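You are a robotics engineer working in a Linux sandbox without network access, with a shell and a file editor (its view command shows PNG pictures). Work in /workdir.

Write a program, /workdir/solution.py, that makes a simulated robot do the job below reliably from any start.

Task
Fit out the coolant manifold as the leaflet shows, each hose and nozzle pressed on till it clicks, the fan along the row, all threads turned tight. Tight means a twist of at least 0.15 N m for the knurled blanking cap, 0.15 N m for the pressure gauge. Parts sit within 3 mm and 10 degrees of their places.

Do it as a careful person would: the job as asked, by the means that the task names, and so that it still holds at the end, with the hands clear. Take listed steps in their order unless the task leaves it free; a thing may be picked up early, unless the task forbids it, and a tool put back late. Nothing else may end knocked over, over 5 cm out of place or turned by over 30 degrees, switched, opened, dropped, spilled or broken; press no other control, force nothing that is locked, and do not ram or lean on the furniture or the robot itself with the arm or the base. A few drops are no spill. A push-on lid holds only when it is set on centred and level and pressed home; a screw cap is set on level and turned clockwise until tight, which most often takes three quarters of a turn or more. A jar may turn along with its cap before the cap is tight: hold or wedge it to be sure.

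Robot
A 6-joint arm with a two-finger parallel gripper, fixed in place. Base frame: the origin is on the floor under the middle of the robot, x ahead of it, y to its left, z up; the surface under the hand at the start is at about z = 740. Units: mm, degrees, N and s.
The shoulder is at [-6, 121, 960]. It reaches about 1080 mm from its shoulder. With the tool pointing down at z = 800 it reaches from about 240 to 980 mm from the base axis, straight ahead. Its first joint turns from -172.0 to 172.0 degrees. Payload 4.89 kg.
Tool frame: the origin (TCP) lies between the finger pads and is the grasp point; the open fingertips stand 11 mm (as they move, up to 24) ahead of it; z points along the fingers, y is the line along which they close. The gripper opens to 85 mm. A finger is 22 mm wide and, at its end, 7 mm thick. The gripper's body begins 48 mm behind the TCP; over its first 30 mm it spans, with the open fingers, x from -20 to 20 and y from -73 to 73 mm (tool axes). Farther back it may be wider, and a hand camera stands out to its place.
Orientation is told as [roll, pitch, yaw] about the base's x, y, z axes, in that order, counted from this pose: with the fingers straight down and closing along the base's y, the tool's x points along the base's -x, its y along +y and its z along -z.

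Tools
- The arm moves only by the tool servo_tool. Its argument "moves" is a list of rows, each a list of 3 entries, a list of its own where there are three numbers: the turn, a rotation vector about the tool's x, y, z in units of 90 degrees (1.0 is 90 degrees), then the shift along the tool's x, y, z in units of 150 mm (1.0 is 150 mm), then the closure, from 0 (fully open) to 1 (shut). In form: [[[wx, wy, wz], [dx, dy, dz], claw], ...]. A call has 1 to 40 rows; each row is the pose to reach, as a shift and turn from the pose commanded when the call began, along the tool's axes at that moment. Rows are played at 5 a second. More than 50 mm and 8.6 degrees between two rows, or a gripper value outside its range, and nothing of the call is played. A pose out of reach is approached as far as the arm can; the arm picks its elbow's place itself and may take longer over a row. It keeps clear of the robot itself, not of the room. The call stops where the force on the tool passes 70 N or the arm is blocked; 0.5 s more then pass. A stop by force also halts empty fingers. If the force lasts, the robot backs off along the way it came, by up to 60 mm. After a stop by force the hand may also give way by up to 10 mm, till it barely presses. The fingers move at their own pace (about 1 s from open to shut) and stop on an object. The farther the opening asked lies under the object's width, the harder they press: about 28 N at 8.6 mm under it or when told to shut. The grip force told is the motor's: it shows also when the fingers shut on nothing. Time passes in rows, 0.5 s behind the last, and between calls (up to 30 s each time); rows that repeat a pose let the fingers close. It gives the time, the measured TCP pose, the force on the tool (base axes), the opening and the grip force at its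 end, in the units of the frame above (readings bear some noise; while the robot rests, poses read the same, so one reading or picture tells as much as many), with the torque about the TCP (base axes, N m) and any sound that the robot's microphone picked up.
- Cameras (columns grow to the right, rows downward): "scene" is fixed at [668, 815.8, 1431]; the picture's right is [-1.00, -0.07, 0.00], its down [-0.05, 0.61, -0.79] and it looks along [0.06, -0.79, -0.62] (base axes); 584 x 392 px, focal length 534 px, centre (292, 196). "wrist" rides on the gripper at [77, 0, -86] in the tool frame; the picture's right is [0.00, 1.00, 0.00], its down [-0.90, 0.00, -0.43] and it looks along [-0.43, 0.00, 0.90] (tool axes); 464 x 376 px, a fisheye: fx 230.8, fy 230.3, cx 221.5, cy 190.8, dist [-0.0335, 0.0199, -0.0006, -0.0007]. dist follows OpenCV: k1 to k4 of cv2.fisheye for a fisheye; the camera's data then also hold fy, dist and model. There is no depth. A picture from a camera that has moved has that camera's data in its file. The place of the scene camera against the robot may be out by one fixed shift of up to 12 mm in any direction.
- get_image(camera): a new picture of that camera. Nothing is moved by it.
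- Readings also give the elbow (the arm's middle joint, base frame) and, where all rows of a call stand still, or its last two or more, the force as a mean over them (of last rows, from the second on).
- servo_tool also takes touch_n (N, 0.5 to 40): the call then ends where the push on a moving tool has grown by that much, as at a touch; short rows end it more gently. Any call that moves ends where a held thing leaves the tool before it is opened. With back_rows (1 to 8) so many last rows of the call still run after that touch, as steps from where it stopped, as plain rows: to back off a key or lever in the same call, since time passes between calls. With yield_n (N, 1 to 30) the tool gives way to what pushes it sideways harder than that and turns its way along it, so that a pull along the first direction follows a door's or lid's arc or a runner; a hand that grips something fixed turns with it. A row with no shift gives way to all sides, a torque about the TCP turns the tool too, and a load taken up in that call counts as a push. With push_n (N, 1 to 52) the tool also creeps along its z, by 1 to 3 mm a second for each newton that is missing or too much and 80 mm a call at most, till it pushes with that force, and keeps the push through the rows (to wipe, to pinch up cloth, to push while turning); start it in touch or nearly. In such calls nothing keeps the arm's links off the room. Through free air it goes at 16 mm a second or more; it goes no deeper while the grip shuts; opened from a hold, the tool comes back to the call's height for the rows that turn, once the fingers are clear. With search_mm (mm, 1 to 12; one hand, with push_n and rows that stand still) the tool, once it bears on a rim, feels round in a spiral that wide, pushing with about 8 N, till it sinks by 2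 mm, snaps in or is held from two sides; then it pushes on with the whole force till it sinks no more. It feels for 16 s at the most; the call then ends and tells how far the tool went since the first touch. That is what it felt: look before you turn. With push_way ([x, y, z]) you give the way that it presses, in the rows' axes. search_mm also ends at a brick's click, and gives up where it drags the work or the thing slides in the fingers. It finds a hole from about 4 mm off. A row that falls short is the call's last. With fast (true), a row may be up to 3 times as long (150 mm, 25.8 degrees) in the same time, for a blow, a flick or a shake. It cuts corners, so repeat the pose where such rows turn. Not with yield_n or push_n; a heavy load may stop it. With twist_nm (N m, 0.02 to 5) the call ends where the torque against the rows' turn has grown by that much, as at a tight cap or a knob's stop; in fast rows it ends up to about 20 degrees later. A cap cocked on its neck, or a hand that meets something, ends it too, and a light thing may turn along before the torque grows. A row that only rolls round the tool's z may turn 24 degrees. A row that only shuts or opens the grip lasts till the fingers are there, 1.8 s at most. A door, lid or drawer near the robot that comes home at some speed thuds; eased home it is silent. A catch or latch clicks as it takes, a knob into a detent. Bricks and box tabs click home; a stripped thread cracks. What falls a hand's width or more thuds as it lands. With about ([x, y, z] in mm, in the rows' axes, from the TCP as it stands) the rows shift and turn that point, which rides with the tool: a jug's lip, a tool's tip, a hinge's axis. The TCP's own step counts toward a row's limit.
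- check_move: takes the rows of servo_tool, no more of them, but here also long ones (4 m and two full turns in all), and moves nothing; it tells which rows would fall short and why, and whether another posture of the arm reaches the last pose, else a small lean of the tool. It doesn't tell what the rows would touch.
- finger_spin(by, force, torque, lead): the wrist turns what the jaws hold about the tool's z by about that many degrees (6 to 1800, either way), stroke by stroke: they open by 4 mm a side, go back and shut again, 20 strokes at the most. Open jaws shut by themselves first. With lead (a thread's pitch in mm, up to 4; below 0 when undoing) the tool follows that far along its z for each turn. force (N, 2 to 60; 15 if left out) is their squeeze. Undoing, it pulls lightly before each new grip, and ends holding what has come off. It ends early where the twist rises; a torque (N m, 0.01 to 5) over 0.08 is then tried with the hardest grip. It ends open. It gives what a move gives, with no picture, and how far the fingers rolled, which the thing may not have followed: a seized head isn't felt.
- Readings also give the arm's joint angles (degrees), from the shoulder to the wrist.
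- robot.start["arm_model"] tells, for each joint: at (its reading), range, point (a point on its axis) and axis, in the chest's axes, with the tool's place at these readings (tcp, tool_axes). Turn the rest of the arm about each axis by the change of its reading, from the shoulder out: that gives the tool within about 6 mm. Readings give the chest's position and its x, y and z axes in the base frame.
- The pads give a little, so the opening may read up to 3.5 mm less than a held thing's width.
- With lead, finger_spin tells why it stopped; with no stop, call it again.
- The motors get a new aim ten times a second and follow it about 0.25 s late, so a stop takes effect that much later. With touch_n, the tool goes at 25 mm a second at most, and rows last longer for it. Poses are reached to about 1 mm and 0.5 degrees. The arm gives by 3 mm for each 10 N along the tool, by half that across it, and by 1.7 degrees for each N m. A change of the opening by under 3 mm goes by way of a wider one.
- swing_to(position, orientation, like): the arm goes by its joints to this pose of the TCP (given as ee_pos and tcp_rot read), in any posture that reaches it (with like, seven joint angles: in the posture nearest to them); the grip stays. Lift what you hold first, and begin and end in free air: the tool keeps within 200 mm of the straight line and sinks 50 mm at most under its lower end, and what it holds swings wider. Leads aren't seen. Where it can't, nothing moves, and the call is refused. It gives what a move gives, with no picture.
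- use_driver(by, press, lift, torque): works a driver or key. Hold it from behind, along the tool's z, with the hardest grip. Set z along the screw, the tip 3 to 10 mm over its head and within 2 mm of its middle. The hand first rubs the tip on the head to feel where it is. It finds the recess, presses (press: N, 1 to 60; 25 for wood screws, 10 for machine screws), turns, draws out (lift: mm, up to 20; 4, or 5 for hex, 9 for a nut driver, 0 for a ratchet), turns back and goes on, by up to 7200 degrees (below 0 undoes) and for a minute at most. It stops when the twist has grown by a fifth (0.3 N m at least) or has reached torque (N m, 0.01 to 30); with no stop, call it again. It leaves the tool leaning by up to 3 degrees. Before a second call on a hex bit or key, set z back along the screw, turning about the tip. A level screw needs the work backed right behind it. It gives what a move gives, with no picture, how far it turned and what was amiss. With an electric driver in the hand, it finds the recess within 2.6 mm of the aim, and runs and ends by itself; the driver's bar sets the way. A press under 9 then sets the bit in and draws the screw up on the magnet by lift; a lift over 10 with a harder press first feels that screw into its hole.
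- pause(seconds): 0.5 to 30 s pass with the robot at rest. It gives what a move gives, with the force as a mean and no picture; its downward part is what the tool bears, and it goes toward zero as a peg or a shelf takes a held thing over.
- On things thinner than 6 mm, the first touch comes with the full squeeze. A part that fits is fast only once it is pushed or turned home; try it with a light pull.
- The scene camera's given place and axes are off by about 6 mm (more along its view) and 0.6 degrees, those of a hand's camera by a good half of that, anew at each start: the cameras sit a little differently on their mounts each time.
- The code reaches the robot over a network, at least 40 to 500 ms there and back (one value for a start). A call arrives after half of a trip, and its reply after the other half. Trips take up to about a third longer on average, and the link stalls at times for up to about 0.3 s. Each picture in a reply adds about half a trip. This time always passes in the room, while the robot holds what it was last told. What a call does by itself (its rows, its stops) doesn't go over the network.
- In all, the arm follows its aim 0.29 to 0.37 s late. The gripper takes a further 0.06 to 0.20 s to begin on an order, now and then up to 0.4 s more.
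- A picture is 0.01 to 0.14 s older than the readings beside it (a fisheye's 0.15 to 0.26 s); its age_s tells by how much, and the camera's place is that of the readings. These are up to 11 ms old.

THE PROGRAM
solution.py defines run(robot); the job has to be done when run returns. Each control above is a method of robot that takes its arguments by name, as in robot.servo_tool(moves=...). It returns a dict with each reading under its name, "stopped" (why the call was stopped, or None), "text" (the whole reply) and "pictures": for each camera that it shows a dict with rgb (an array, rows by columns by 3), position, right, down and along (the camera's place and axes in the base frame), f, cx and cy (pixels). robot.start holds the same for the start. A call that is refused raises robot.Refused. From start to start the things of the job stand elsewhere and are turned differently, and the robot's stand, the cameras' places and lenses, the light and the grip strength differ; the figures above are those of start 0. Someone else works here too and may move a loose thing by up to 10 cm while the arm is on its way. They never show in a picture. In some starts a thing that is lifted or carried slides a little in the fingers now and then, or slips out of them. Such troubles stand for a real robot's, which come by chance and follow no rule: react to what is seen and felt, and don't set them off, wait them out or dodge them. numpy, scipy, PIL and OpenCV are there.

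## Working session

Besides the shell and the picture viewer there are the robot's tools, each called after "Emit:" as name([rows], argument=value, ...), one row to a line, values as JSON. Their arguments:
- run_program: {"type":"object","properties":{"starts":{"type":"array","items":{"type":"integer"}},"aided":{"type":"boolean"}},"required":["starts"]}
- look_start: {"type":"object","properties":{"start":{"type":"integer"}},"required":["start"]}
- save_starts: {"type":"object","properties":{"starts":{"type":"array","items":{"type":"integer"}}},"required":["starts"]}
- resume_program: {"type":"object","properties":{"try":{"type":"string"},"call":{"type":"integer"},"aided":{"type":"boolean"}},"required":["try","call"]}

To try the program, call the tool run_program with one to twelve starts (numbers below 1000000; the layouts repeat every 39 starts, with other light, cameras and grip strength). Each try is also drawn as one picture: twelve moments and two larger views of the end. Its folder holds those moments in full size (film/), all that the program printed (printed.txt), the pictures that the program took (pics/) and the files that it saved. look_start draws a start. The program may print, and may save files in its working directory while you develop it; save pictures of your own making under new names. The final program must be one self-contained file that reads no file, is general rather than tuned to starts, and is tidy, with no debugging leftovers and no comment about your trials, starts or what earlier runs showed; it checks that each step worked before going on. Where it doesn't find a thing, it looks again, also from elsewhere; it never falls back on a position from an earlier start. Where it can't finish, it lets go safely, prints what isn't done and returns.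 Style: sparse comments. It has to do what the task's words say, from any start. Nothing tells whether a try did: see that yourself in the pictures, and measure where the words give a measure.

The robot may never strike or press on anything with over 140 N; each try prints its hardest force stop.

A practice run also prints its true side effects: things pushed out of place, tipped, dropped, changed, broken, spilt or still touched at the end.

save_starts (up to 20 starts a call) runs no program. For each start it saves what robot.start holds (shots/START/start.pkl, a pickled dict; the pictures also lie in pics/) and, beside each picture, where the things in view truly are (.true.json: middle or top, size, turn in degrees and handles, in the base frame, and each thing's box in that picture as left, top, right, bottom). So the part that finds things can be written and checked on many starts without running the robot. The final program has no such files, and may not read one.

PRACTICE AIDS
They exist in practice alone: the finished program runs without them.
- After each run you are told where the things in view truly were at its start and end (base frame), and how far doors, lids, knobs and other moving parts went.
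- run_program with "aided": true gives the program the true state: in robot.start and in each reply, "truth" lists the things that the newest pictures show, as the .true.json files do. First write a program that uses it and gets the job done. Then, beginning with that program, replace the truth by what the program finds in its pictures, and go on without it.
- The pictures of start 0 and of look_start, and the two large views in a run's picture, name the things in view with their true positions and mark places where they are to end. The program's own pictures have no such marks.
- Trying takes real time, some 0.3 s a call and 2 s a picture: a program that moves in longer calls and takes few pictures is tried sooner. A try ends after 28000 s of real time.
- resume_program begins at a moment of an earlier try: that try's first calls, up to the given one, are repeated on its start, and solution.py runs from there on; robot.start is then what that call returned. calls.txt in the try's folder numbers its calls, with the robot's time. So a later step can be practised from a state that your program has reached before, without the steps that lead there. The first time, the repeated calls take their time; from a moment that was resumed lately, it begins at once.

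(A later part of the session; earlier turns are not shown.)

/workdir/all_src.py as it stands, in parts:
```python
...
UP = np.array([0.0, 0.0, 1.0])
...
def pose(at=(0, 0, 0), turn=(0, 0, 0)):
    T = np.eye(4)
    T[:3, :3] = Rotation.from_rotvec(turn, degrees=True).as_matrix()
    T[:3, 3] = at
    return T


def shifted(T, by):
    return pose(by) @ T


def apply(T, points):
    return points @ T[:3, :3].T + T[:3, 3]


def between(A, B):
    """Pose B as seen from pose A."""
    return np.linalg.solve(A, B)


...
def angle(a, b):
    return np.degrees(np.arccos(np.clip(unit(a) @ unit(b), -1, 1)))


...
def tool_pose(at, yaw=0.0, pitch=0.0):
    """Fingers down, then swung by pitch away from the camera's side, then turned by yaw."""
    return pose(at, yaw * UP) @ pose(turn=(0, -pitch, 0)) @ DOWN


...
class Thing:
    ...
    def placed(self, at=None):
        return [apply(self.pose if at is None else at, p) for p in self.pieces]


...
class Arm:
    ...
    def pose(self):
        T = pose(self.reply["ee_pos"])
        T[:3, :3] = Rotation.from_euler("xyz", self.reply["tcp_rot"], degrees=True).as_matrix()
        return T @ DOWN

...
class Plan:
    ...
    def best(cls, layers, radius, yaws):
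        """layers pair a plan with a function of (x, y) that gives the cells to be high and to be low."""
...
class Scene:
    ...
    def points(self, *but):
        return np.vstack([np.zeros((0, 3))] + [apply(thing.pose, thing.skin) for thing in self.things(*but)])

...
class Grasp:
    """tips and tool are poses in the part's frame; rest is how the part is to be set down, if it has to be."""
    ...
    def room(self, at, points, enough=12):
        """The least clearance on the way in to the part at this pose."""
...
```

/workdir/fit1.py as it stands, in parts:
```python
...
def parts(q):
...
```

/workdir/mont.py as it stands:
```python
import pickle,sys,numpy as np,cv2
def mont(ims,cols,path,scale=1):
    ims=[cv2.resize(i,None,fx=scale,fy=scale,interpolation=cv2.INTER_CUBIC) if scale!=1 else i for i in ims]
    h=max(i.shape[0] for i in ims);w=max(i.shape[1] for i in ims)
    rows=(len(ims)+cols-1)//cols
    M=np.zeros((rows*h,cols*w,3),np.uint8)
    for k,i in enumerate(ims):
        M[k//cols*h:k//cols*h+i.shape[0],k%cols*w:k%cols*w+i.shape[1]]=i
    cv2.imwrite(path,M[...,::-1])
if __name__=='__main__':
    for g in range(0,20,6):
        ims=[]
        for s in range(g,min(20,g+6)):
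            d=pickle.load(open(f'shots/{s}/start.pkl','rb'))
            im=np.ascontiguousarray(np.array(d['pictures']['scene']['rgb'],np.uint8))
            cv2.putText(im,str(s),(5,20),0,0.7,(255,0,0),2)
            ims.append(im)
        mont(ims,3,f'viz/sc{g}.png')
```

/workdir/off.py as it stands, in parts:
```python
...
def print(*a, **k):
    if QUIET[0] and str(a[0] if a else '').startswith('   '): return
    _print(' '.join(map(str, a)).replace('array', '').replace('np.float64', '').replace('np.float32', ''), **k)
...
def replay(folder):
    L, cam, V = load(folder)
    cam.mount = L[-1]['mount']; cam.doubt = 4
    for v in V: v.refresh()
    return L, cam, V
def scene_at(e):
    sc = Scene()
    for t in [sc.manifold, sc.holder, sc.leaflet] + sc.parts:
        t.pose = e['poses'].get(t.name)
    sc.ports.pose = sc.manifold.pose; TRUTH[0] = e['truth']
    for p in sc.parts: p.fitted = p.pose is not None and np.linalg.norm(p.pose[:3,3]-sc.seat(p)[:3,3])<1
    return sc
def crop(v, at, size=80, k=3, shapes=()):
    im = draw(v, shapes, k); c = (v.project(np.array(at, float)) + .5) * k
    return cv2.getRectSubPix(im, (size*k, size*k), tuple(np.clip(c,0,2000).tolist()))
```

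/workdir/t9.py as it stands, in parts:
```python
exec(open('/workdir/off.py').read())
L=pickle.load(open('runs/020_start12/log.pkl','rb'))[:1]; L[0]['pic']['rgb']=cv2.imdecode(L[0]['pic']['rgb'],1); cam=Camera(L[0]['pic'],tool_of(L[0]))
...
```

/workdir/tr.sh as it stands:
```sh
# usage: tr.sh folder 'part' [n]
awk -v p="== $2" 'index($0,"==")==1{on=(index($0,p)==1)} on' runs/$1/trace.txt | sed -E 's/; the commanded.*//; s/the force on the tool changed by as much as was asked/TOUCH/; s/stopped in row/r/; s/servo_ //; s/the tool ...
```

```bash
cd /workdir && for s in 13 52 14 15 16 17; do echo "#### $s"; grep -v -E '^  \.|bore|confirm|extent|inspect|^==' runs/021_start$s/trace.txt | tail -n +12 | sed -E 's/[][()]//g; s/ +/ /g; s/stopped in row/r/; s/: the force on.*/ TOUCH/' | grep -v 'left the fingers' | uniq | awk '!/found/ || NR>0' | cut -c1-110 | head -42; done; grep 'inspect.*cap' runs/021_start52/trace.txt | tail -2
```

```text
#### 13
DROP pressure gauge at 757.7, 109.1, 842.6
 found pressure gauge -31, -0.28, 0.2, 0.1, 116 False
 found pressure gauge 1776, 0.73, 0.75, 0.98, 98 757., 110., 793., 2, -0.5, 0.3, -0.5, 0
 found right blanking cap 896, 0.96, 0.96, 0.84, 43 658., 112., 748., 0, 0.2, 0.3, 0.5, 0
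DROP four-link hose at 829.5, 76.2, 914.0
 found four-link hose 369, 0.84, 0.27, 0.64, 24 934., 211., 752., 90, 0.2, -1. , 0.7, 90
restaging four-link hose tilt 90 tool 0 w 23 to 90
no longer in its place: fine nozzle
 found fine nozzle 818, 0.94, 0.99, 0.98, 20 1022., 236., 748., 104, 1.2, 0.5, -0.9, 105
restaging four-link hose tilt 90 tool 0 w 23 to 90
 found four-link hose 1733, 0.86, 0.71, 0.73, 9 640., 320., 752., 90, -0.3, 0. , 0.7, 90
restaging four-link hose tilt 90 tool 45 w 23 to 0
 found four-link hose 1493, 0.85, 0.82, 0.84, 11 600., 319., 778., 0, -0.2, 0.1, 0. , 0
DROP four-link hose at 733.4, 144.9, 865.4
 found four-link hose 1625, 0.93, 0.86, 0.92, 29 672., 224., 778., 0, 0.8, 0.3, 0. , 0
extraction fine nozzle tilt 104 tool 21 w 23 to 104
 found fine nozzle 1439, 0.97, 0.98, 0.85, 21 687., 237., 748., 104, 0.5, 0.5, -0.9, 105
restaging fine nozzle tilt 104 tool 1 w 23 to 104
 found fine nozzle 1105, 0.95, 0.99, 0.87, 21 601., 240., 748., 104, 0.4, 0.3, -0.9, 105
restaging fine nozzle tilt 104 tool 49 w 23 to 0
DROP fine nozzle at 609.7, 263.9, 786.1
 found fine nozzle 1033, 0.92, 0.99, 0.92, 20 657., 241., 748., 104, -0.5, -0.1, -0.9, 105
restaging fine nozzle tilt 104 tool 49 w 23 to 0
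 found fine nozzle 751, 0.84, 0.97, 1.01, 24 639., 322., 762., 0, -0.5, 0.1, 0. , 0
DROP fine nozzle at 820.1, 83.0, 936.5
 found fine nozzle 802, 0.97, 0.98, 0.99, 16 705., 204., 748., 104, -0.1, 1.4, -0.9, 105
restaging fine nozzle tilt 104 tool 49 w 13 to 0
 found fine nozzle 1032, 0.89, 0.97, 0.9, 21 710., 211., 748., 104, -0.1, -0.3, -0.9, 105
restaging fine nozzle tilt 104 tool 49 w 13 to 0
 found fine nozzle 1039, 0.89, 0.95, 0.89, 22 712., 212., 748., 104, -0.6, -0.3, -0.9, 105
restaging fine nozzle tilt 104 tool 49 w 13 to 0
 found fine nozzle 1148, 0.94, 0.98, 0.93, 20 704., 226., 748., 104, 0.2, 0.3, -0.9, 105
restaging fine nozzle tilt 104 tool 49 w 23 to 0
DROP fine nozzle at 654.5, 312.5, 808.1
 found fine nozzle 1102, 0.95, 0.99, 0.88, 22 649., 260., 748., 104, -0.2, -0.9, -0.9, 105
restaging fine nozzle tilt 104 tool 49 w 23 to 0
 found fine nozzle 759, 0.85, 0.97, 0.98, 24 601., 281., 762., 0, 0.3, -0.4, 0. , 0
The manifold is fitted out.
#### 52
no longer in its place: pressure gauge
 found pressure gauge 2316, 0.95, 0.95, 1.0, 53 591., 329., 754., 0, 0.2, -0.3, 0.5, 0
DROP left blanking cap at 757.1, 184.8, 847.8
 found left blanking cap 630, 0.72, 0.97, 0.83, 82 678., 111., 748., 180, -0.4, -0.2, 0.5, 180
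restaging left blanking cap tilt 180 tool 45 w 24 to 90
no longer in its place: wide nozzle
 found wide nozzle 648, 0.91, 0.79, 0.83, 95 607., 127., 756., 0, -0.6, -0.1, 0.5, 0
restaging left blanking cap tilt 180 tool 45 w 24 to 90
 found left blanking cap 642, 0.86, 0.94, 0.93, 23 641., 316., 752., 90, -0. , -0.7, -0.8, 90
restaging left blanking cap tilt 90 tool 45 w 24 to 0
 found left blanking cap 865, 0.94, 0.94, 0.86, 21 600., 319., 748., 0, 0.3, -0.5, 0.5, 0
the three-link hose slid in the fingers
 found three-link hose 1341, 0.92, 0.9, 0.95, 11 637., 320., 770., 0, 0.3, -0.4, 0. , 0
DROP three-link hose at 810.0, 198.6, 870.4
 found three-link hose 1049, 0.88, 0.77, 0.87, 8 753., 237., 770., 0, -0.7, -0.3, 0. , 0
the three-link hose slid in the fingers
DROP three-link hose at 641.6, 322.8, 802.7
the arm stopped: dropped
 found three-link hose 1370, 0.94, 0.91, 0.97, 8 641., 318., 770., 0, -0. , -0.1, 0. , 0
DROP three-link hose at 818.8, 190.4, 848.6
the arm stopped: dropped
 found three-link hose 1362, 0.93, 0.9, 0.99, 8 601., 359., 770., 0, -0.5, -0.2, 0. , 0
DROP three-link hose at 725.5, 265.3, 871.7
 found three-link hose 1423, 0.8, 0.82, 0.97, 8 648., 240., 752., 90, -0.3, -0.4, 0.7, 90
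restaging three-link hose tilt 90 tool 45 w 23 to 0
 found three-link hose 1367, 0.94, 0.9, 0.93, 12 639., 319., 770., 0, -0.3, 0.3, 0. , 0
the four-link hose slid in the fingers
 found four-link hose 1424, 0.82, 0.82, 0.86, 14 641., 320., 778., 0, -0.5, -0.5, 0. , 0
DROP bell nozzle at 820.1, 29.8, 911.6
 found bell nozzle 769, 0.97, 0.99, 0.95, 13 885., -241., 756., 180, -0.2, 0.1, 0.5, 180
restaging bell nozzle tilt 180 tool 45 w 32 to 82
 found bell nozzle 1711, 0.99, 1.0, 0.95, 20 802., -241., 754., 82, -0.7, -0.6, 0. , 81
restaging bell nozzle tilt 82 tool 37 w 32 to 0
DROP bell nozzle at 799.8, -210.8, 799.4
 found bell nozzle 1757, 0.98, 1.0, 0.96, 30 798., -218., 756., 0, 0.4, -0.2, 0.5, 0
The manifold is fitted out.
#### 14
restaging right blanking cap tilt 0 tool 15 w 24 to 0
 found right blanking cap 831, 0.93, 0.92, 0.87, 35 800., -359., 748., 0, 0.1, -0.5, 0.5, 0
DROP five-link hose at 872.8, -50.2, 886.3
 found five-link hose 1870, 0.98, 0.82, 0.92, 9 893., 41., 786., 0, -0.1, 0.2, 0. , 0
DROP three-link hose at 869.0, -10.0, 849.7
the arm stopped: dropped
DROP three-link hose at 678.8, 118.1, 822.3
 found three-link hose 1468, 0.82, 0.82, 0.95, 8 655., 143., 752., 90, -0.1, 0.3, 0.7, 90
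restaging three-link hose tilt 90 tool 45 w 23 to 0
DROP three-link hose at 650.0, 149.9, 795.1
 found three-link hose 1513, 0.81, 0.84, 0.97, 11 654., 149., 752., 90, -0.2, -0.3, 0.7, 90
restaging three-link hose tilt 90 tool 45 w 23 to 0
 found three-link hose 1375, 0.94, 0.91, 0.96, 15 640., 80., 770., 0, -0.3, 0.2, 0. , 0
DROP three-link hose at 870.3, -8.3, 847.6
the arm stopped: dropped
 found three-link hose 1386, 0.95, 0.91, 0.97, 17 601., 119., 770., 0, -0.1, -0.4, 0. , 0
DROP fine nozzle at 873.7, -114.3, 937.1
 found fine nozzle -142, -0.3, 0.58, 0.21, 20 False
 found fine nozzle 329, 0.49, 0.87, 0.88, 25 908., -87., 762., 0, -0.4, -0.1, 0. , 0
extraction fine nozzle tilt 0 tool 15 w 25 to 0
 found fine nozzle 786, 0.88, 0.98, 0.99, 23 639., -83., 762., 0, -0.5, -0.2, 0. , 0
DROP fine nozzle at 840.5, -113.3, 862.3
 found fine nozzle 998, 0.84, 0.98, 0.97, 27 750., -98., 762., 0, 0.4, -0.2, 0. , 0
The manifold is fitted out.
#### 15
restaging right blanking cap tilt 0 tool 0 w 24 to 0
 found right blanking cap 893, 0.96, 0.95, 0.83, 50 600., 80., 748., 0, 0.3, -0.1, 0.5, 0
DROP three-link hose at 843.6, 32.6, 870.9
 found three-link hose 939, 0.82, 0.71, 0.91, 20 1021., -14., 752., 90, -0.6, -0.4, 0.7, 91
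restaging three-link hose tilt 90 tool 35 w 21 to 0
DROP three-link hose at 713.7, 350.1, 841.1
 found three-link hose 1332, 0.76, 0.86, 0.95, 22 669., 429., 752., 90, -0.2, 0.2, 0.7, 90
restaging three-link hose tilt 90 tool 45 w 23 to 0
 found three-link hose 1438, 0.96, 0.94, 0.99, 13 678., 359., 770., 0, 0.1, 0.4, 0. , 0
DROP three-link hose at 821.3, -7.9, 846.3
the arm stopped: dropped
the arm stopped: r 3 TOUCH
 found three-link hose 1030, 0.93, 0.5, 0.96, 18 820., -9., 805., 0, -0.2, -0.3, 0.7, 0
no longer in its place: two-link hose
 found two-link hose 542, 0.55, 0.83, 0.72, 24 860., -22., 762., 0, 0.4, -0.5, 0. , 0
the four-link hose is not as it was
 found four-link hose 1618, 0.91, 0.85, 0.84, 23 833., 238., 778., 0, 0.3, -0.2, 0. , 0
The manifold is fitted out.
#### 16
DROP pressure gauge at 757.5, -89.7, 849.5
 found pressure gauge 2296, 0.93, 0.95, 1.0, 115 698., -44., 754., 0, 0.4, -0.2, 0.5, 0
DROP pressure gauge at 758.0, -91.2, 859.5
 found pressure gauge 1174, 0.78, 0.89, 0.56, 114 594., 122., 760., 90, -1.7, 4.4, 0.8, 56
restaging pressure gauge tilt 90 tool 45 w 40 to 0
the pressure gauge is not as it was
 found pressure gauge 1900, 0.94, 0.87, 0.56, 92 596., 117., 760., 90, -0. , -1. , 0.8, 56
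restaging pressure gauge tilt 90 tool 0 w 40 to 90
the pressure gauge is not as it was
 found pressure gauge 1865, 0.9, 0.89, 0.52, 69 595., 123., 760., 90, -0.5, 4.9, 0.8, 56
restaging pressure gauge tilt 90 tool 45 w 40 to 0
 found pressure gauge 1685, 0.88, 0.9, 0.93, 66 471., 145., 760., 90, 0.3, -0.4, -0.2, 90
restaging pressure gauge tilt 90 tool 0 w 40 to 90
 found pressure gauge 1978, 0.94, 0.92, 0.89, 67 562., 81., 760., 90, -0.2, 0.5, -0.2, 90
restaging pressure gauge tilt 90 tool 45 w 40 to 0
no longer in its place: bell nozzle
 found bell nozzle 1630, 0.98, 0.99, 0.97, 14 633., -127., 754., 82, -0.1, -0.1, 0. , 81
restaging pressure gauge tilt 90 tool 45 w 40 to 0
DROP pressure gauge at 473.6, -52.5, 973.3
 found pressure gauge 244, 0.73, 0.6, 0.65, 68 622., 273., 754., 0, -1.2, 1.9, -4.5, 56
the pressure gauge is not as it was
 found pressure gauge 1958, 0.9, 0.91, 0.46, 62 622., 270., 760., 90, -0.7, -0.7, 0.8, 56
restaging pressure gauge tilt 90 tool 45 w 40 to 0
DROP pressure gauge at 561.7, 220.9, 864.8
 found pressure gauge 1833, 0.94, 0.91, 0.96, 66 536., 271., 760., 90, 0.2, 0.1, -0.2, 90
restaging pressure gauge tilt 90 tool 45 w 40 to 0
 found pressure gauge 2406, 0.94, 0.96, 1.0, 68 601., 309., 754., 0, 0.7, 0.2, 0.5, 0
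DROP five-link hose at 819.4, -62.3, 863.5
the arm stopped: dropped
 found five-link hose 2620, 0.98, 0.99, 0.96, 9 600., 40., 786., 0, 0.1, -0.5, 0. , 0
DROP wide nozzle at 820.7, -8.0, 899.7
 found wide nozzle -134, -0.77, 0.28, 0.21, 50 False
 found wide nozzle 837, 0.76, 0.81, 0.74, 95 799., -95., 776., 100, -0. , 0.1, 0.4, 102
the wide nozzle cannot be gripped
 found wide nozzle -133, -0.4, 0.9, 0.0, 62 False
 found wide nozzle 825, 0.75, 0.81, 0.77, 94 799., -95., 776., 100, 0.1, 0.3, 0.4, 102
the wide nozzle cannot be gripped
 found wide nozzle -174, -0.88, 0.72, 0.22, 74 False
 found wide nozzle 837, 0.76, 0.82, 0.75, 103 799., -95., 776., 100, 0.2, 0.2, 0.4, 102
the wide nozzle cannot be gripped
 found wide nozzle -171, -0.55, 0.81, 0.08, 74 False
 found wide nozzle 810, 0.75, 0.8, 0.75, 103 799., -95., 776., 100, -0.2, 0.3, 0.4, 102
#### 17
restaging left blanking cap tilt 0 tool 0 w 24 to 0
DROP left blanking cap at 636.1, 119.6, 790.4
 found left blanking cap 855, 0.95, 0.93, 0.82, 23 634., 110., 748., 0, 0.2, 0.2, 0.5, 0
restaging fan nozzle tilt 0 tool 0 w 24 to 0
DROP fan nozzle at 759.3, -240.2, 789.4
the arm stopped: dropped
 found fan nozzle 1315, 0.94, 0.98, 0.92, 30 763., -240., 760., 0, -0.1, 0.1, 0. , 0
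restaging wide nozzle tilt 0 tool 15 w 24 to 0
 found wide nozzle 935, 0.98, 0.98, 0.88, 66 681., -360., 756., 0, 0.1, 0.1, 0.5, 0
DROP pressure gauge at 807.5, 10.5, 845.2
 found pressure gauge 13, 0.27, 0.2, 0.33, 120 False
 found pressure gauge 1684, 0.69, 0.72, 0.98, 142 807., 10., 793., 2, -0.7, 0.5, -0.6, 0
DROP three-link hose at 867.9, 90.5, 888.6
 found three-link hose 968, 0.86, 0.65, 0.83, 4 680., -20., 752., 90, 0.6, 0.3, -0.3, 91
restaging three-link hose tilt 90 tool 45 w 23 to 0
DROP three-link hose at 579.5, 26.8, 819.4
 found three-link hose 1228, 0.73, 0.79, 0.91, 9 567., 85., 752., 90, 0.3, -0.2, 0.7, 90
restaging three-link hose tilt 90 tool 45 w 23 to 0
DROP three-link hose at 569.1, -19.0, 823.4
 found three-link hose 1335, 0.77, 0.79, 0.98, 8 582., 27., 752., 90, -0.5, -0.1, 0.7, 90
restaging three-link hose tilt 90 tool 45 w 23 to 0
 found three-link hose 1310, 0.92, 0.89, 0.96, 8 559., -40., 770., 0, -0.1, 0.3, 0. , 0
DROP four-link hose at 869.8, -69.8, 848.4
the arm stopped: dropped
 found four-link hose 1409, 0.86, 0.78, 0.85, 11 677., 278., 778., 0, 0.4, 0.2, 0. , 0
no clear way for the arm
 found fine nozzle 781, 0.89, 0.97, 0.98, 22 956., -159., 762., 0, -0.3, -0.4, 0. , 0
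The manifold is fitted out.
   inspect left blanking cap fit 0.76 rate [0.56 0.07] aside 1.8 turn [-5.  5. -7.] seat err (([-0.2, -0. , -0.5]), 0)
   inspect right blanking cap fit 0.83 rate [0.88 0.11] aside 0.9 turn [ 2. -0. -6.] seat err (([-0.2, -0. , -0.5]), 0)
```

```bash
cd /workdir && cat > t8.py <<'EOF'
exec(open('/workdir/off.py').read())
L,cam,V=replay('runs/021_start16')
idx=[i for i,e in enumerate(L) if e.get('poses') and e['poses'].get('wide nozzle') is not None and abs(e['poses']['wide nozzle'][2,2])<.3]
e=L[idx[0]]; sc=scene_at(e); p=sc.parts[8]; pickle.dump((e['poses'],cam.mount),open('stuck16.pkl','wb'))
print(p.pose.round(2), idx[:10])
ims=[crop(V[i],apply(p.pose,p.middle),120,3,[p.placed()]) for i in idx[:3]]
cv2.imwrite('viz/s16.png',np.hstack(ims)[...,::-1])
pts=sc.points(p); best=[]
for yaw,pitch,roll in product(range(0,360,10),range(-45,46,8),(0,10,-10,20,-20)):
    T=tool_pose(p.pose[:3,3],yaw,pitch)@pose(turn=(roll,0,0)); t=between(p.pose,T); skew=abs(90-angle(t[:3,1],UP))
    for h,o,d in product((8,15),(0,5,-5,9,-9),(2,5)):
        g=Grasp(p,shifted(t,h*UP)@pose((o,0,d)),None,3); best.append((round(g.room(p.pose,pts,5),1),yaw,pitch,roll,round(skew),h,o,d,g.width))
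for b in sorted(best,reverse=True)[:15]: print(b)
EOF
OMP_NUM_THREADS=1 python t8.py
```

```text
[[-1.2000e-01  7.2000e-01  6.8000e-01  7.8845e+02]
 [ 1.3000e-01  6.9000e-01 -7.1000e-01 -8.4000e+01]
 [-9.8000e-01  0.0000e+00 -1.7000e-01  7.7912e+02]
 [ 0.0000e+00  0.0000e+00  0.0000e+00  1.0000e+00]] [281, 282, 283, 284, 285, 286, 287, 288, 289, 290]
(3.5, 350, 3, -20, 38, 8, 5, 2, 31)
(3.4, 350, 11, -10, 39, 15, 9, 2, 32)
(3.3, 180, -13, 0, 45, 15, -5, 2, 34)
(3.3, 170, -5, 20, 39, 15, -9, 2, 31)
(3.3, 170, -5, 20, 39, 8, -5, 5, 31)
(3.3, 170, -5, 20, 39, 8, -5, 2, 31)
(3.2, 180, -13, 0, 45, 8, 0, 2, 34)
(3.2, 170, -13, 10, 39, 15, -9, 2, 32)
(3.1, 350, 11, -10, 39, 8, 5, 5, 31)
(3.1, 350, 11, -10, 39, 8, 5, 2, 31)
(3.1, 350, 3, -20, 38, 8, 5, 5, 31)
(3.1, 180, -13, -10, 40, 8, 0, 2, 33)
(3.0, 170, -5, 20, 39, 15, -9, 5, 31)
(2.9, 350, 11, -20, 41, 8, 0, 2, 34)
(2.9, 180, -13, 0, 45, 15, -5, 5, 34)
```

View /workdir/viz/s16.png

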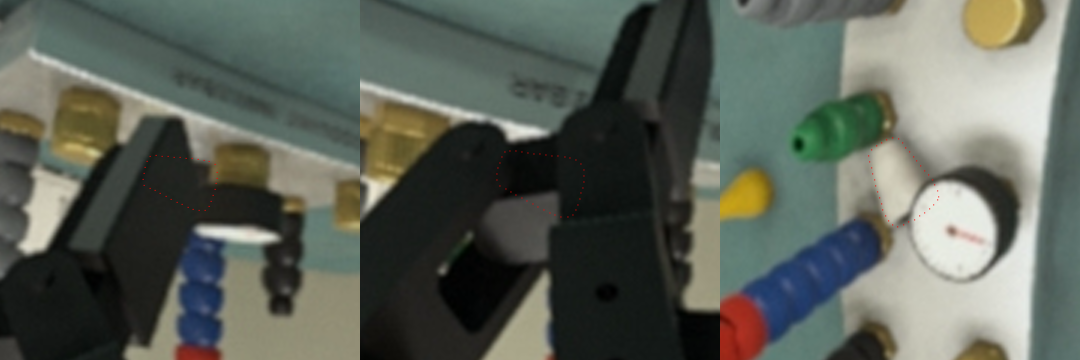

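```bash
cd /workdir && wc -l src/*.py && cat mk.sh && cat src/a_geom.py src/b_arm.py
```

```text
  305 src/a_geom.py
   85 src/b_arm.py
  276 src/c_see.py
  223 src/d_scene.py
  257 src/e_plan.py
  358 src/f_job.py
   57 src/z_dev.py
 1561 total
cd /workdir
if [ "$1" = final ]; then cat src/[a-y]_*.py | grep -v '  #D$' > solution.py; else cat src/[a-z]_*.py > solution.py; fi
python -c "import solution"
"""Fits out the coolant manifold in the leaflet's order: gauge, caps, hoses, nozzles.

Lengths are in mm, angles in degrees. A pose is a 4 x 4 matrix in the robot's base frame.
"""
import re
from copy import copy
from functools import lru_cache
from itertools import dropwhile, product

import cv2
import numpy as np
from scipy.spatial import ConvexHull
from scipy.spatial.transform import Rotation

TABLE = 740.0
UP = np.array([0.0, 0.0, 1.0])


class Trouble(Exception):
    """A step did not work out."""


# ---------------------------------------------------------------- geometry

def pose(at=(0, 0, 0), turn=(0, 0, 0)):
    T = np.eye(4)
    T[:3, :3] = Rotation.from_rotvec(turn, degrees=True).as_matrix()
    T[:3, 3] = at
    return T


def shifted(T, by):
    return pose(by) @ T


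def apply(T, points):
    return points @ T[:3, :3].T + T[:3, 3]


def between(A, B):
    """Pose B as seen from pose A."""
    return np.linalg.solve(A, B)


def apart(A, B):
    """How far two poses are from each other, seen from above."""
    return np.linalg.norm((A - B)[:2, 3])


def turn_of(T):
    return Rotation.from_matrix(T[:3, :3]).as_rotvec(degrees=True)


def unit(v):
    return v / np.maximum(np.linalg.norm(v, axis=-1, keepdims=True), 1e-9)


def angle(a, b):
    return np.degrees(np.arccos(np.clip(unit(a) @ unit(b), -1, 1)))


def wrap(degrees):
    return (degrees + 180) % 360 - 180


def heading(v):
    return np.degrees(np.arctan2(v[1], v[0]))


def lean_between(a, b):
    """The least turn that takes direction a to direction b."""
    return unit(np.cross(a, b)) * angle(a, b)


DOWN = pose(turn=(0, 180, 0))


def tool_pose(at, yaw=0.0, pitch=0.0):
    """Fingers down, then swung by pitch away from the camera's side, then turned by yaw."""
    return pose(at, yaw * UP) @ pose(turn=(0, -pitch, 0)) @ DOWN


def rings(profile, sides=20):
    a = np.arange(sides) * 2 * np.pi / sides
    return np.vstack([np.c_[r * np.cos(a), r * np.sin(a), np.full(sides, h)] for r, h in profile])


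def slab(outline, half):
    return np.array([(x, y, z) for y, z in outline for x in (-half, half)], float)


def block(half_x, half_y, low, high):
    return slab([(y, z) for y in (-half_y, half_y) for z in (low, high)], half_x)


def ball(top):
    return [(7.5 * np.cos(a), top - 6.5 + 7.5 * np.sin(a)) for a in np.linspace(-1.05, 1.05, 7)]


def lowest(T, pieces):
    return apply(T, np.vstack(pieces))[:, 2].min()


def skin(pieces, spacing):
    """Points spread over the surfaces of convex pieces."""
    points = []
    for piece in pieces:
        for a, b, c in piece[ConvexHull(piece).simplices]:
            n = int(2 * max(np.linalg.norm([b - a, c - a, c - b], axis=1)) / spacing) + 1
            i, j = np.triu_indices(n + 1)
            points.append(a + np.outer(i / n, b - a) + np.outer((n - j) / n, c - a))
    points = np.vstack(points)
    return points[np.unique(np.round(points / spacing), axis=0, return_index=True)[1]]


def faces_of(pieces):
    """The bounding planes of each convex piece, padded to one length."""
    planes = [np.unique(ConvexHull(p).equations.round(4), axis=0) for p in pieces]
    return np.array([np.resize(p, (max(map(len, planes)), 4)) for p in planes], np.float32)


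def gap(faces, points):
    """How far the nearest point lies outside the pieces (negative: inside)."""
    if not len(points):
        return np.inf
    reach = faces[..., :3].reshape(-1, 3) @ points.T.astype(np.float32)
    return float((reach.reshape(*faces.shape[:2], -1) + faces[..., 3:]).max(1).min())


def crossed(faces, eye, points):
    """For each piece and point, whether the piece lies in the line of sight from the eye to the point."""
    start, end = (faces[..., :3] @ p.T + faces[..., 3:] + 0.7 for p in (eye[None], points))
    share = start / np.where(start == end, 1e-9, start - end)
    return np.where(end <= start, share, 0).max(1).clip(0) < np.where(end > start, share, 1).min(1).clip(None, 1)


# ---------------------------------------------------------------- the things

BLOCK_HEIGHT, PLATE_HEIGHT = 26.0, 12.0
SEAT_HEIGHT = BLOCK_HEIGHT + 8
STUDS = [(-32, 75), (-32, 0), (-32, -75)]
NIPPLES = [(30, 81), (30, 27), (30, -27), (30, -81)]
SOCKET = [(11, 0), (11.7, 2.5), (11.7, 8.5), (10.1, 14)]
SOCKET_DEPTH = 12


class Thing:
    """A union of convex pieces; its origin is the middle of its foot."""

    def __init__(self, name, colours, pieces, spacing):
        self.name, self.colours, self.pieces, self.pose = name, colours, pieces, None
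        self.skin, self.faces = skin(pieces, spacing), faces_of(pieces)
        self.height = self.skin[:, 2].max()

    def placed(self, at=None):
        return [apply(self.pose if at is None else at, p) for p in self.pieces]


class Part(Thing):
    """grip is the fingertips' height over the foot; seat is in the manifold's frame."""

    def __init__(self, name, colours, profiles, grip, seat, screwed=False, blade=None):
        super().__init__(name, colours, [rings(p) for p in profiles] + ([] if blade is None else [blade]), 3)
        self.grip, self.seat, self.screwed, self.round = grip, pose(seat), screwed, blade is None
        self.middle = np.array([0, 0, self.height / 2])
        self.width, self.shadow = np.ptp(self.skin[:, 0]), ConvexHull(self.skin).area / 4
        self.lying_tilt = min(range(70, 121, 2), key=lambda t: apply(self.rest(t), self.skin)[:, 2].mean())
        self.base, self.dial = None, None
        self.fitted = self.clicked = False
        self.turned = self.slides = self.straightened = self.false_alarms = 0

    def rest(self, tilt, spin=0):
        """Its pose when tilted on a level, with its middle over the origin."""
        T = pose(turn=(0, tilt, 0)) @ pose(-self.middle, spin * UP)
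        return shifted(T, -lowest(T, self.pieces) * UP)

    def contour(self, T, eye):
        """The pieces whose outline shows best from the eye."""
        facing = self.dial is not None and angle(T[:3, 2], eye - T[:3, 3]) < 60
        return [self.dial] if facing else self.pieces


def make_parts():
    def hose(name, colour, links, grip, port):
        bulges = [[(10.4, h), (11.7, h + 4.5), (11.7, h + 9.5), (9.5, h + 18)]
                  for h in range(14, 16 * links - 2, 16)]
        profiles = [SOCKET, *bulges, ball(16 * links + 12)]
        return Part(name, colour, profiles, grip, (*NIPPLES[port], SEAT_HEIGHT))

    def nozzle(name, colour, profiles, grip, base, blade=None):
        seat = base.seat[:3, 3] + (base.height - SOCKET_DEPTH) * UP
        part = Part(name, colour, profiles, grip, seat, blade=blade)
        part.base = base
        return part

    gauge = Part("pressure gauge", "black gloss grey white brass", [[(12.2, 0), (12.2, 11.5)], [(19.8, 11.5), (19.8, 29)]],
                 12, (*STUDS[1], SEAT_HEIGHT), screwed=True)
    gauge.dial = rings([(18.2, 29)], 24)
    caps = [Part(f"{side} blanking cap", "brass glare", [[(12.2, 0), (12.2, 14), (11.2, 15)]],
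                 3, (*stud, SEAT_HEIGHT), screwed=True)
            for side, stud in (("left", STUDS[0]), ("right", STUDS[2]))]
    black = hose("three-link hose", "black gloss", 3, 15, 0)
    blue = hose("five-link hose", "blue", 5, 31, 1)
    green = hose("two-link hose", "green", 2, 4.5, 2)
    grey = hose("four-link hose", "grey", 4, 15, 3)
    blade = np.vstack([block(7.7, 7.5, 13, 13.1), block(2.6, 20.5, 39.9, 40)])
    return [gauge, *caps, blue, black, grey, green,
            nozzle("fan nozzle", "red", [SOCKET], 2, blue, blade),
            nozzle("wide nozzle", "white", [[(11, 0), (12, 3.5), (12, 7.5), (7.4, 31)]], 2, black),
            nozzle("bell nozzle", "purple", [SOCKET, [(10.4, 14), (15.9, 29), (15.9, 33)]], 16, grey),
            nozzle("fine nozzle", "yellow",
                   [SOCKET, [(10.1, 14), (7.2, 22)], [(7.2, 22), (2.8, 44)]], 2, green)]


def port_pieces(port):
    nut = rings([(12.2, BLOCK_HEIGHT), (12.2, SEAT_HEIGHT)], 6)
    tip = ball(SEAT_HEIGHT + 13) if port in NIPPLES else [(4.7, SEAT_HEIGHT), (4.7, SEAT_HEIGHT + 9.3)]
    return [nut + (*port, 0), rings(tip) + (*port, 0)]


def make_manifold():
    return Thing("manifold", "white grey", [block(51, 109, 0, BLOCK_HEIGHT), block(11, 130, 0, 7)], 5)


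def make_ports():
    pieces = [piece for port in STUDS + NIPPLES for piece in port_pieces(port)]
    return Thing("ports", "white grey black gloss brass", pieces, 4)


def make_holder():
    pegs = [rings([(6, 12), (6, 22)], 8) + (x, y, 0) for x in (-30, 30) for y in (-30, 30)]
    return Thing("hose holder", "white", [block(55, 55, 0, PLATE_HEIGHT), *pegs], 6)


def make_leaflet():
    card = np.array([(x, y, z) for x, z in ((0, 0), (125, 268), (190, 0)) for y in (-210, 210)], float)
    return Thing("leaflet", "any", [card], 12)


# ---------------------------------------------------------------- the robot's shape

PAD_HALF, PAD_LENGTH, FULL_WIDTH = 11, 37, 85


def fingertip(width):
    """How far the fingertips stand ahead of the TCP at this opening."""
    return np.sqrt(56.8 ** 2 - (37 - (FULL_WIDTH - width) / 2) ** 2) - 32


@lru_cache(None)
def hand_pieces(width):
    y, t = width / 2, fingertip(width)
    swing = np.arctan2(t + 32, 37 - (FULL_WIDTH - width) / 2) - 0.99
    ky, kz = 30.6 + 31.8 * np.cos(swing), -83.4 + 31.8 * np.sin(swing)
    finger = [slab([(y, t), (y + 7, t), (y + 7.5, t - 38), (y, t - 38)], PAD_HALF),
              slab([(y + 6, t - 5), (y + 13, t - 14), (y + 14, t - 40), (y + 6, t - 40)], 8),
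              slab([(y + 2, t - 37), (y + 14, t - 37), (y + 31, t - 47), (y + 31, t - 57), (y + 2, t - 52)], 14),
              slab([(y + 1, t - 48), (y + 13, t - 42), (20, -78), (6, -76)], 19.5),
              slab([(y + 20, t - 48), (y + 31, t - 49), (ky + 7, kz), (ky + 3, kz - 7), (30, -90), (30, -76)], 14)]
    palm = np.vstack([block(13, 22, -49, -48), block(30, 36, -80, -72)])
    body = [rings([(38, -78), (41, -200)], 10),
            block(11, 18, -114, -76) - (41, 0, 0),
            apply(pose((77, 0, -86), (0, -25.5, 0)), block(14, 14, -28, 1)),
            block(22, 6, -124, -94) + (56, 0, 0)]
    return [*finger, *(p * (1, -1, 1) for p in finger), palm, *body]


@lru_cache(None)
def hand_faces(width):
    return faces_of(hand_pieces(width))


class Posture:
    """The arm's elbow-up solution for a tool pose."""
    SHOULDER = np.array([60.0, 0.0, 960.0])
    UPPER, FORE, SIDE, WRIST, TOOL = 425, 392, 134, 100, 242

    def __init__(self, T):
        x, z = T[:3, 0], T[:3, 2]
        last = T[:3, 3] - self.TOOL * z
        out = last - self.SHOULDER
        radius = max(np.hypot(out[0], out[1]), self.SIDE)
        self.swivel = heading(out) - np.degrees(np.arcsin(self.SIDE / radius))
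        ahead, left = pose(turn=self.swivel * UP)[:3, :2].T
        link = unit(np.cross(z, left))
        middle = last - self.WRIST * link
        first = middle - self.SIDE * left
        self.roll = np.degrees(np.arctan2(np.cross(x, link) @ z, -link @ x))
        self.span = np.linalg.norm(first - self.SHOULDER)
        way = unit(first - self.SHOULDER)
        along = (self.UPPER ** 2 - self.FORE ** 2 + self.span ** 2) / (2 * self.span)
        elbow = self.SHOULDER + along * way + np.sqrt(max(self.UPPER ** 2 - along ** 2, 0)) * np.cross(way, left)
        self.limbs = [(last + 60 * z, last - 20 * z), (last, middle - 20 * link),
                      (middle, first - 20 * left), (first, elbow)]
        self.in_reach = 270 < self.span < 813 and radius > 250
        self.possible = self.in_reach and abs(self.roll) < 170 and abs(z @ left) < 0.9

    def gap(self, points):
        least = min(min(a[2], b[2]) for a, b in self.limbs) - TABLE
        for a, b in self.limbs if len(points) else []:
            share = np.clip((points - a) @ (b - a) / ((b - a) @ (b - a)), 0, 1)
            least = min(least, np.linalg.norm(points - a - np.outer(share, b - a), axis=1).min())
        return least - 55


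# ---------------------------------------------------------------- motion

def lean_and_yaw(T):
    """Splits a tool's turn into a lean and a yaw that is unwrapped as the wrist joint runs."""
    lean = lean_between(-UP, T[:3, 2])
    yaw = heading(-(pose(turn=-lean) @ T)[:3, 0])
    posture = Posture(T)
    near = posture.swivel - posture.roll
    return np.r_[lean[:2], near + wrap(yaw - near)]


def line(A, B, step=44.0, eased=True):
    """Poses from A (left out) to B, one for each row."""
    a, b = np.r_[A[:3, 3], lean_and_yaw(A)], np.r_[B[:3, 3], lean_and_yaw(B)]
    d = b - a
    length = max(np.linalg.norm(d[:3]) / step, (np.hypot(*d[3:5]) + abs(d[5])) / min(7.8, step))
    count = max(1, int(np.ceil(length * (1.25 if eased else 1) + (1 if eased and length > 0.2 else 0))))
    shares = np.arange(1, count + 1) / count
    if eased:
        shares = np.interp(shares, [0, 0.1, 0.2, 0.8, 0.9, 1], [0, 0.03, 0.125, 0.875, 0.97, 1])
    return [pose(q[:3], (*q[3:5], 0)) @ pose(turn=q[5] * UP) @ DOWN for q in a + np.outer(shares, d)]


class Arm:
    def __init__(self, robot):
        self.robot, self.reply = robot, robot.start
        self.aim, self.closure, self.clicked = self.pose, 0.0, False

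    @property
    def pose(self):
        T = pose(self.reply["ee_pos"])
        T[:3, :3] = Rotation.from_euler("xyz", self.reply["tcp_rot"], degrees=True).as_matrix()
        return T @ DOWN

    @property
    def width(self):
        return self.reply["gripper_width"]

    def call(self, tool, **arguments):
        try:
            self.reply = getattr(self.robot, tool)(**arguments)
        except self.robot.Refused as refusal:
            raise Trouble(f"{tool} was refused: {refusal}") from None
        for sound in re.findall("snap|pop", " ".join(re.findall("heard.*", self.reply["text"]))):
            self.clicked = sound == "snap"
        return self.reply

    def follow(self, poses, **limits):
        """Plays the poses as rows; returns why the arm stopped early, or None."""
        while poses:
            rows = []
            for T in poses[:40]:
                step = between(self.aim, T)
                if rows and np.linalg.norm(turn_of(step)) > 160:
                    break
                rows.append([(turn_of(step) / 90).tolist(), (step[:3, 3] / 150).tolist(), self.closure])
            reply = self.call("servo_tool", moves=rows, **limits)
            self.aim, poses = poses[len(rows) - 1], poses[len(rows):]
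            stopped = reply["stopped"] or ("out of reach" if "out of reach" in reply["text"] else None)
            if stopped or "push_n" in limits:
                self.aim = self.pose
            if stopped:
                return stopped
        return None

    def creep(self, goal, step=2.0, **limits):
        """A slow straight move, which also works off the joints' friction."""
        return self.follow(line(self.aim, goal, step, eased=False) + [goal], **limits)

    def approach(self, goal, **limits):
        """Comes straight in, slowly at the end, so as to stand exactly at the goal."""
        near = shifted(goal, unit(self.aim[:3, 3] - goal[:3, 3]) * 10)
        stopped = self.follow(line(self.aim, near, 10, eased=False) + line(near, goal, 2, eased=False) + [goal], **limits)
        if not stopped and np.linalg.norm((self.pose - goal)[:3, 3]) > 1.3:
            self.aim = self.pose
            return self.creep(goal, 1, **limits)
        return stopped

    def set_width(self, width):
        closure = float(np.clip(1 - width / FULL_WIDTH, 0, 1))
        if closure != self.closure:
            self.closure = closure
            self.follow([self.aim])
```

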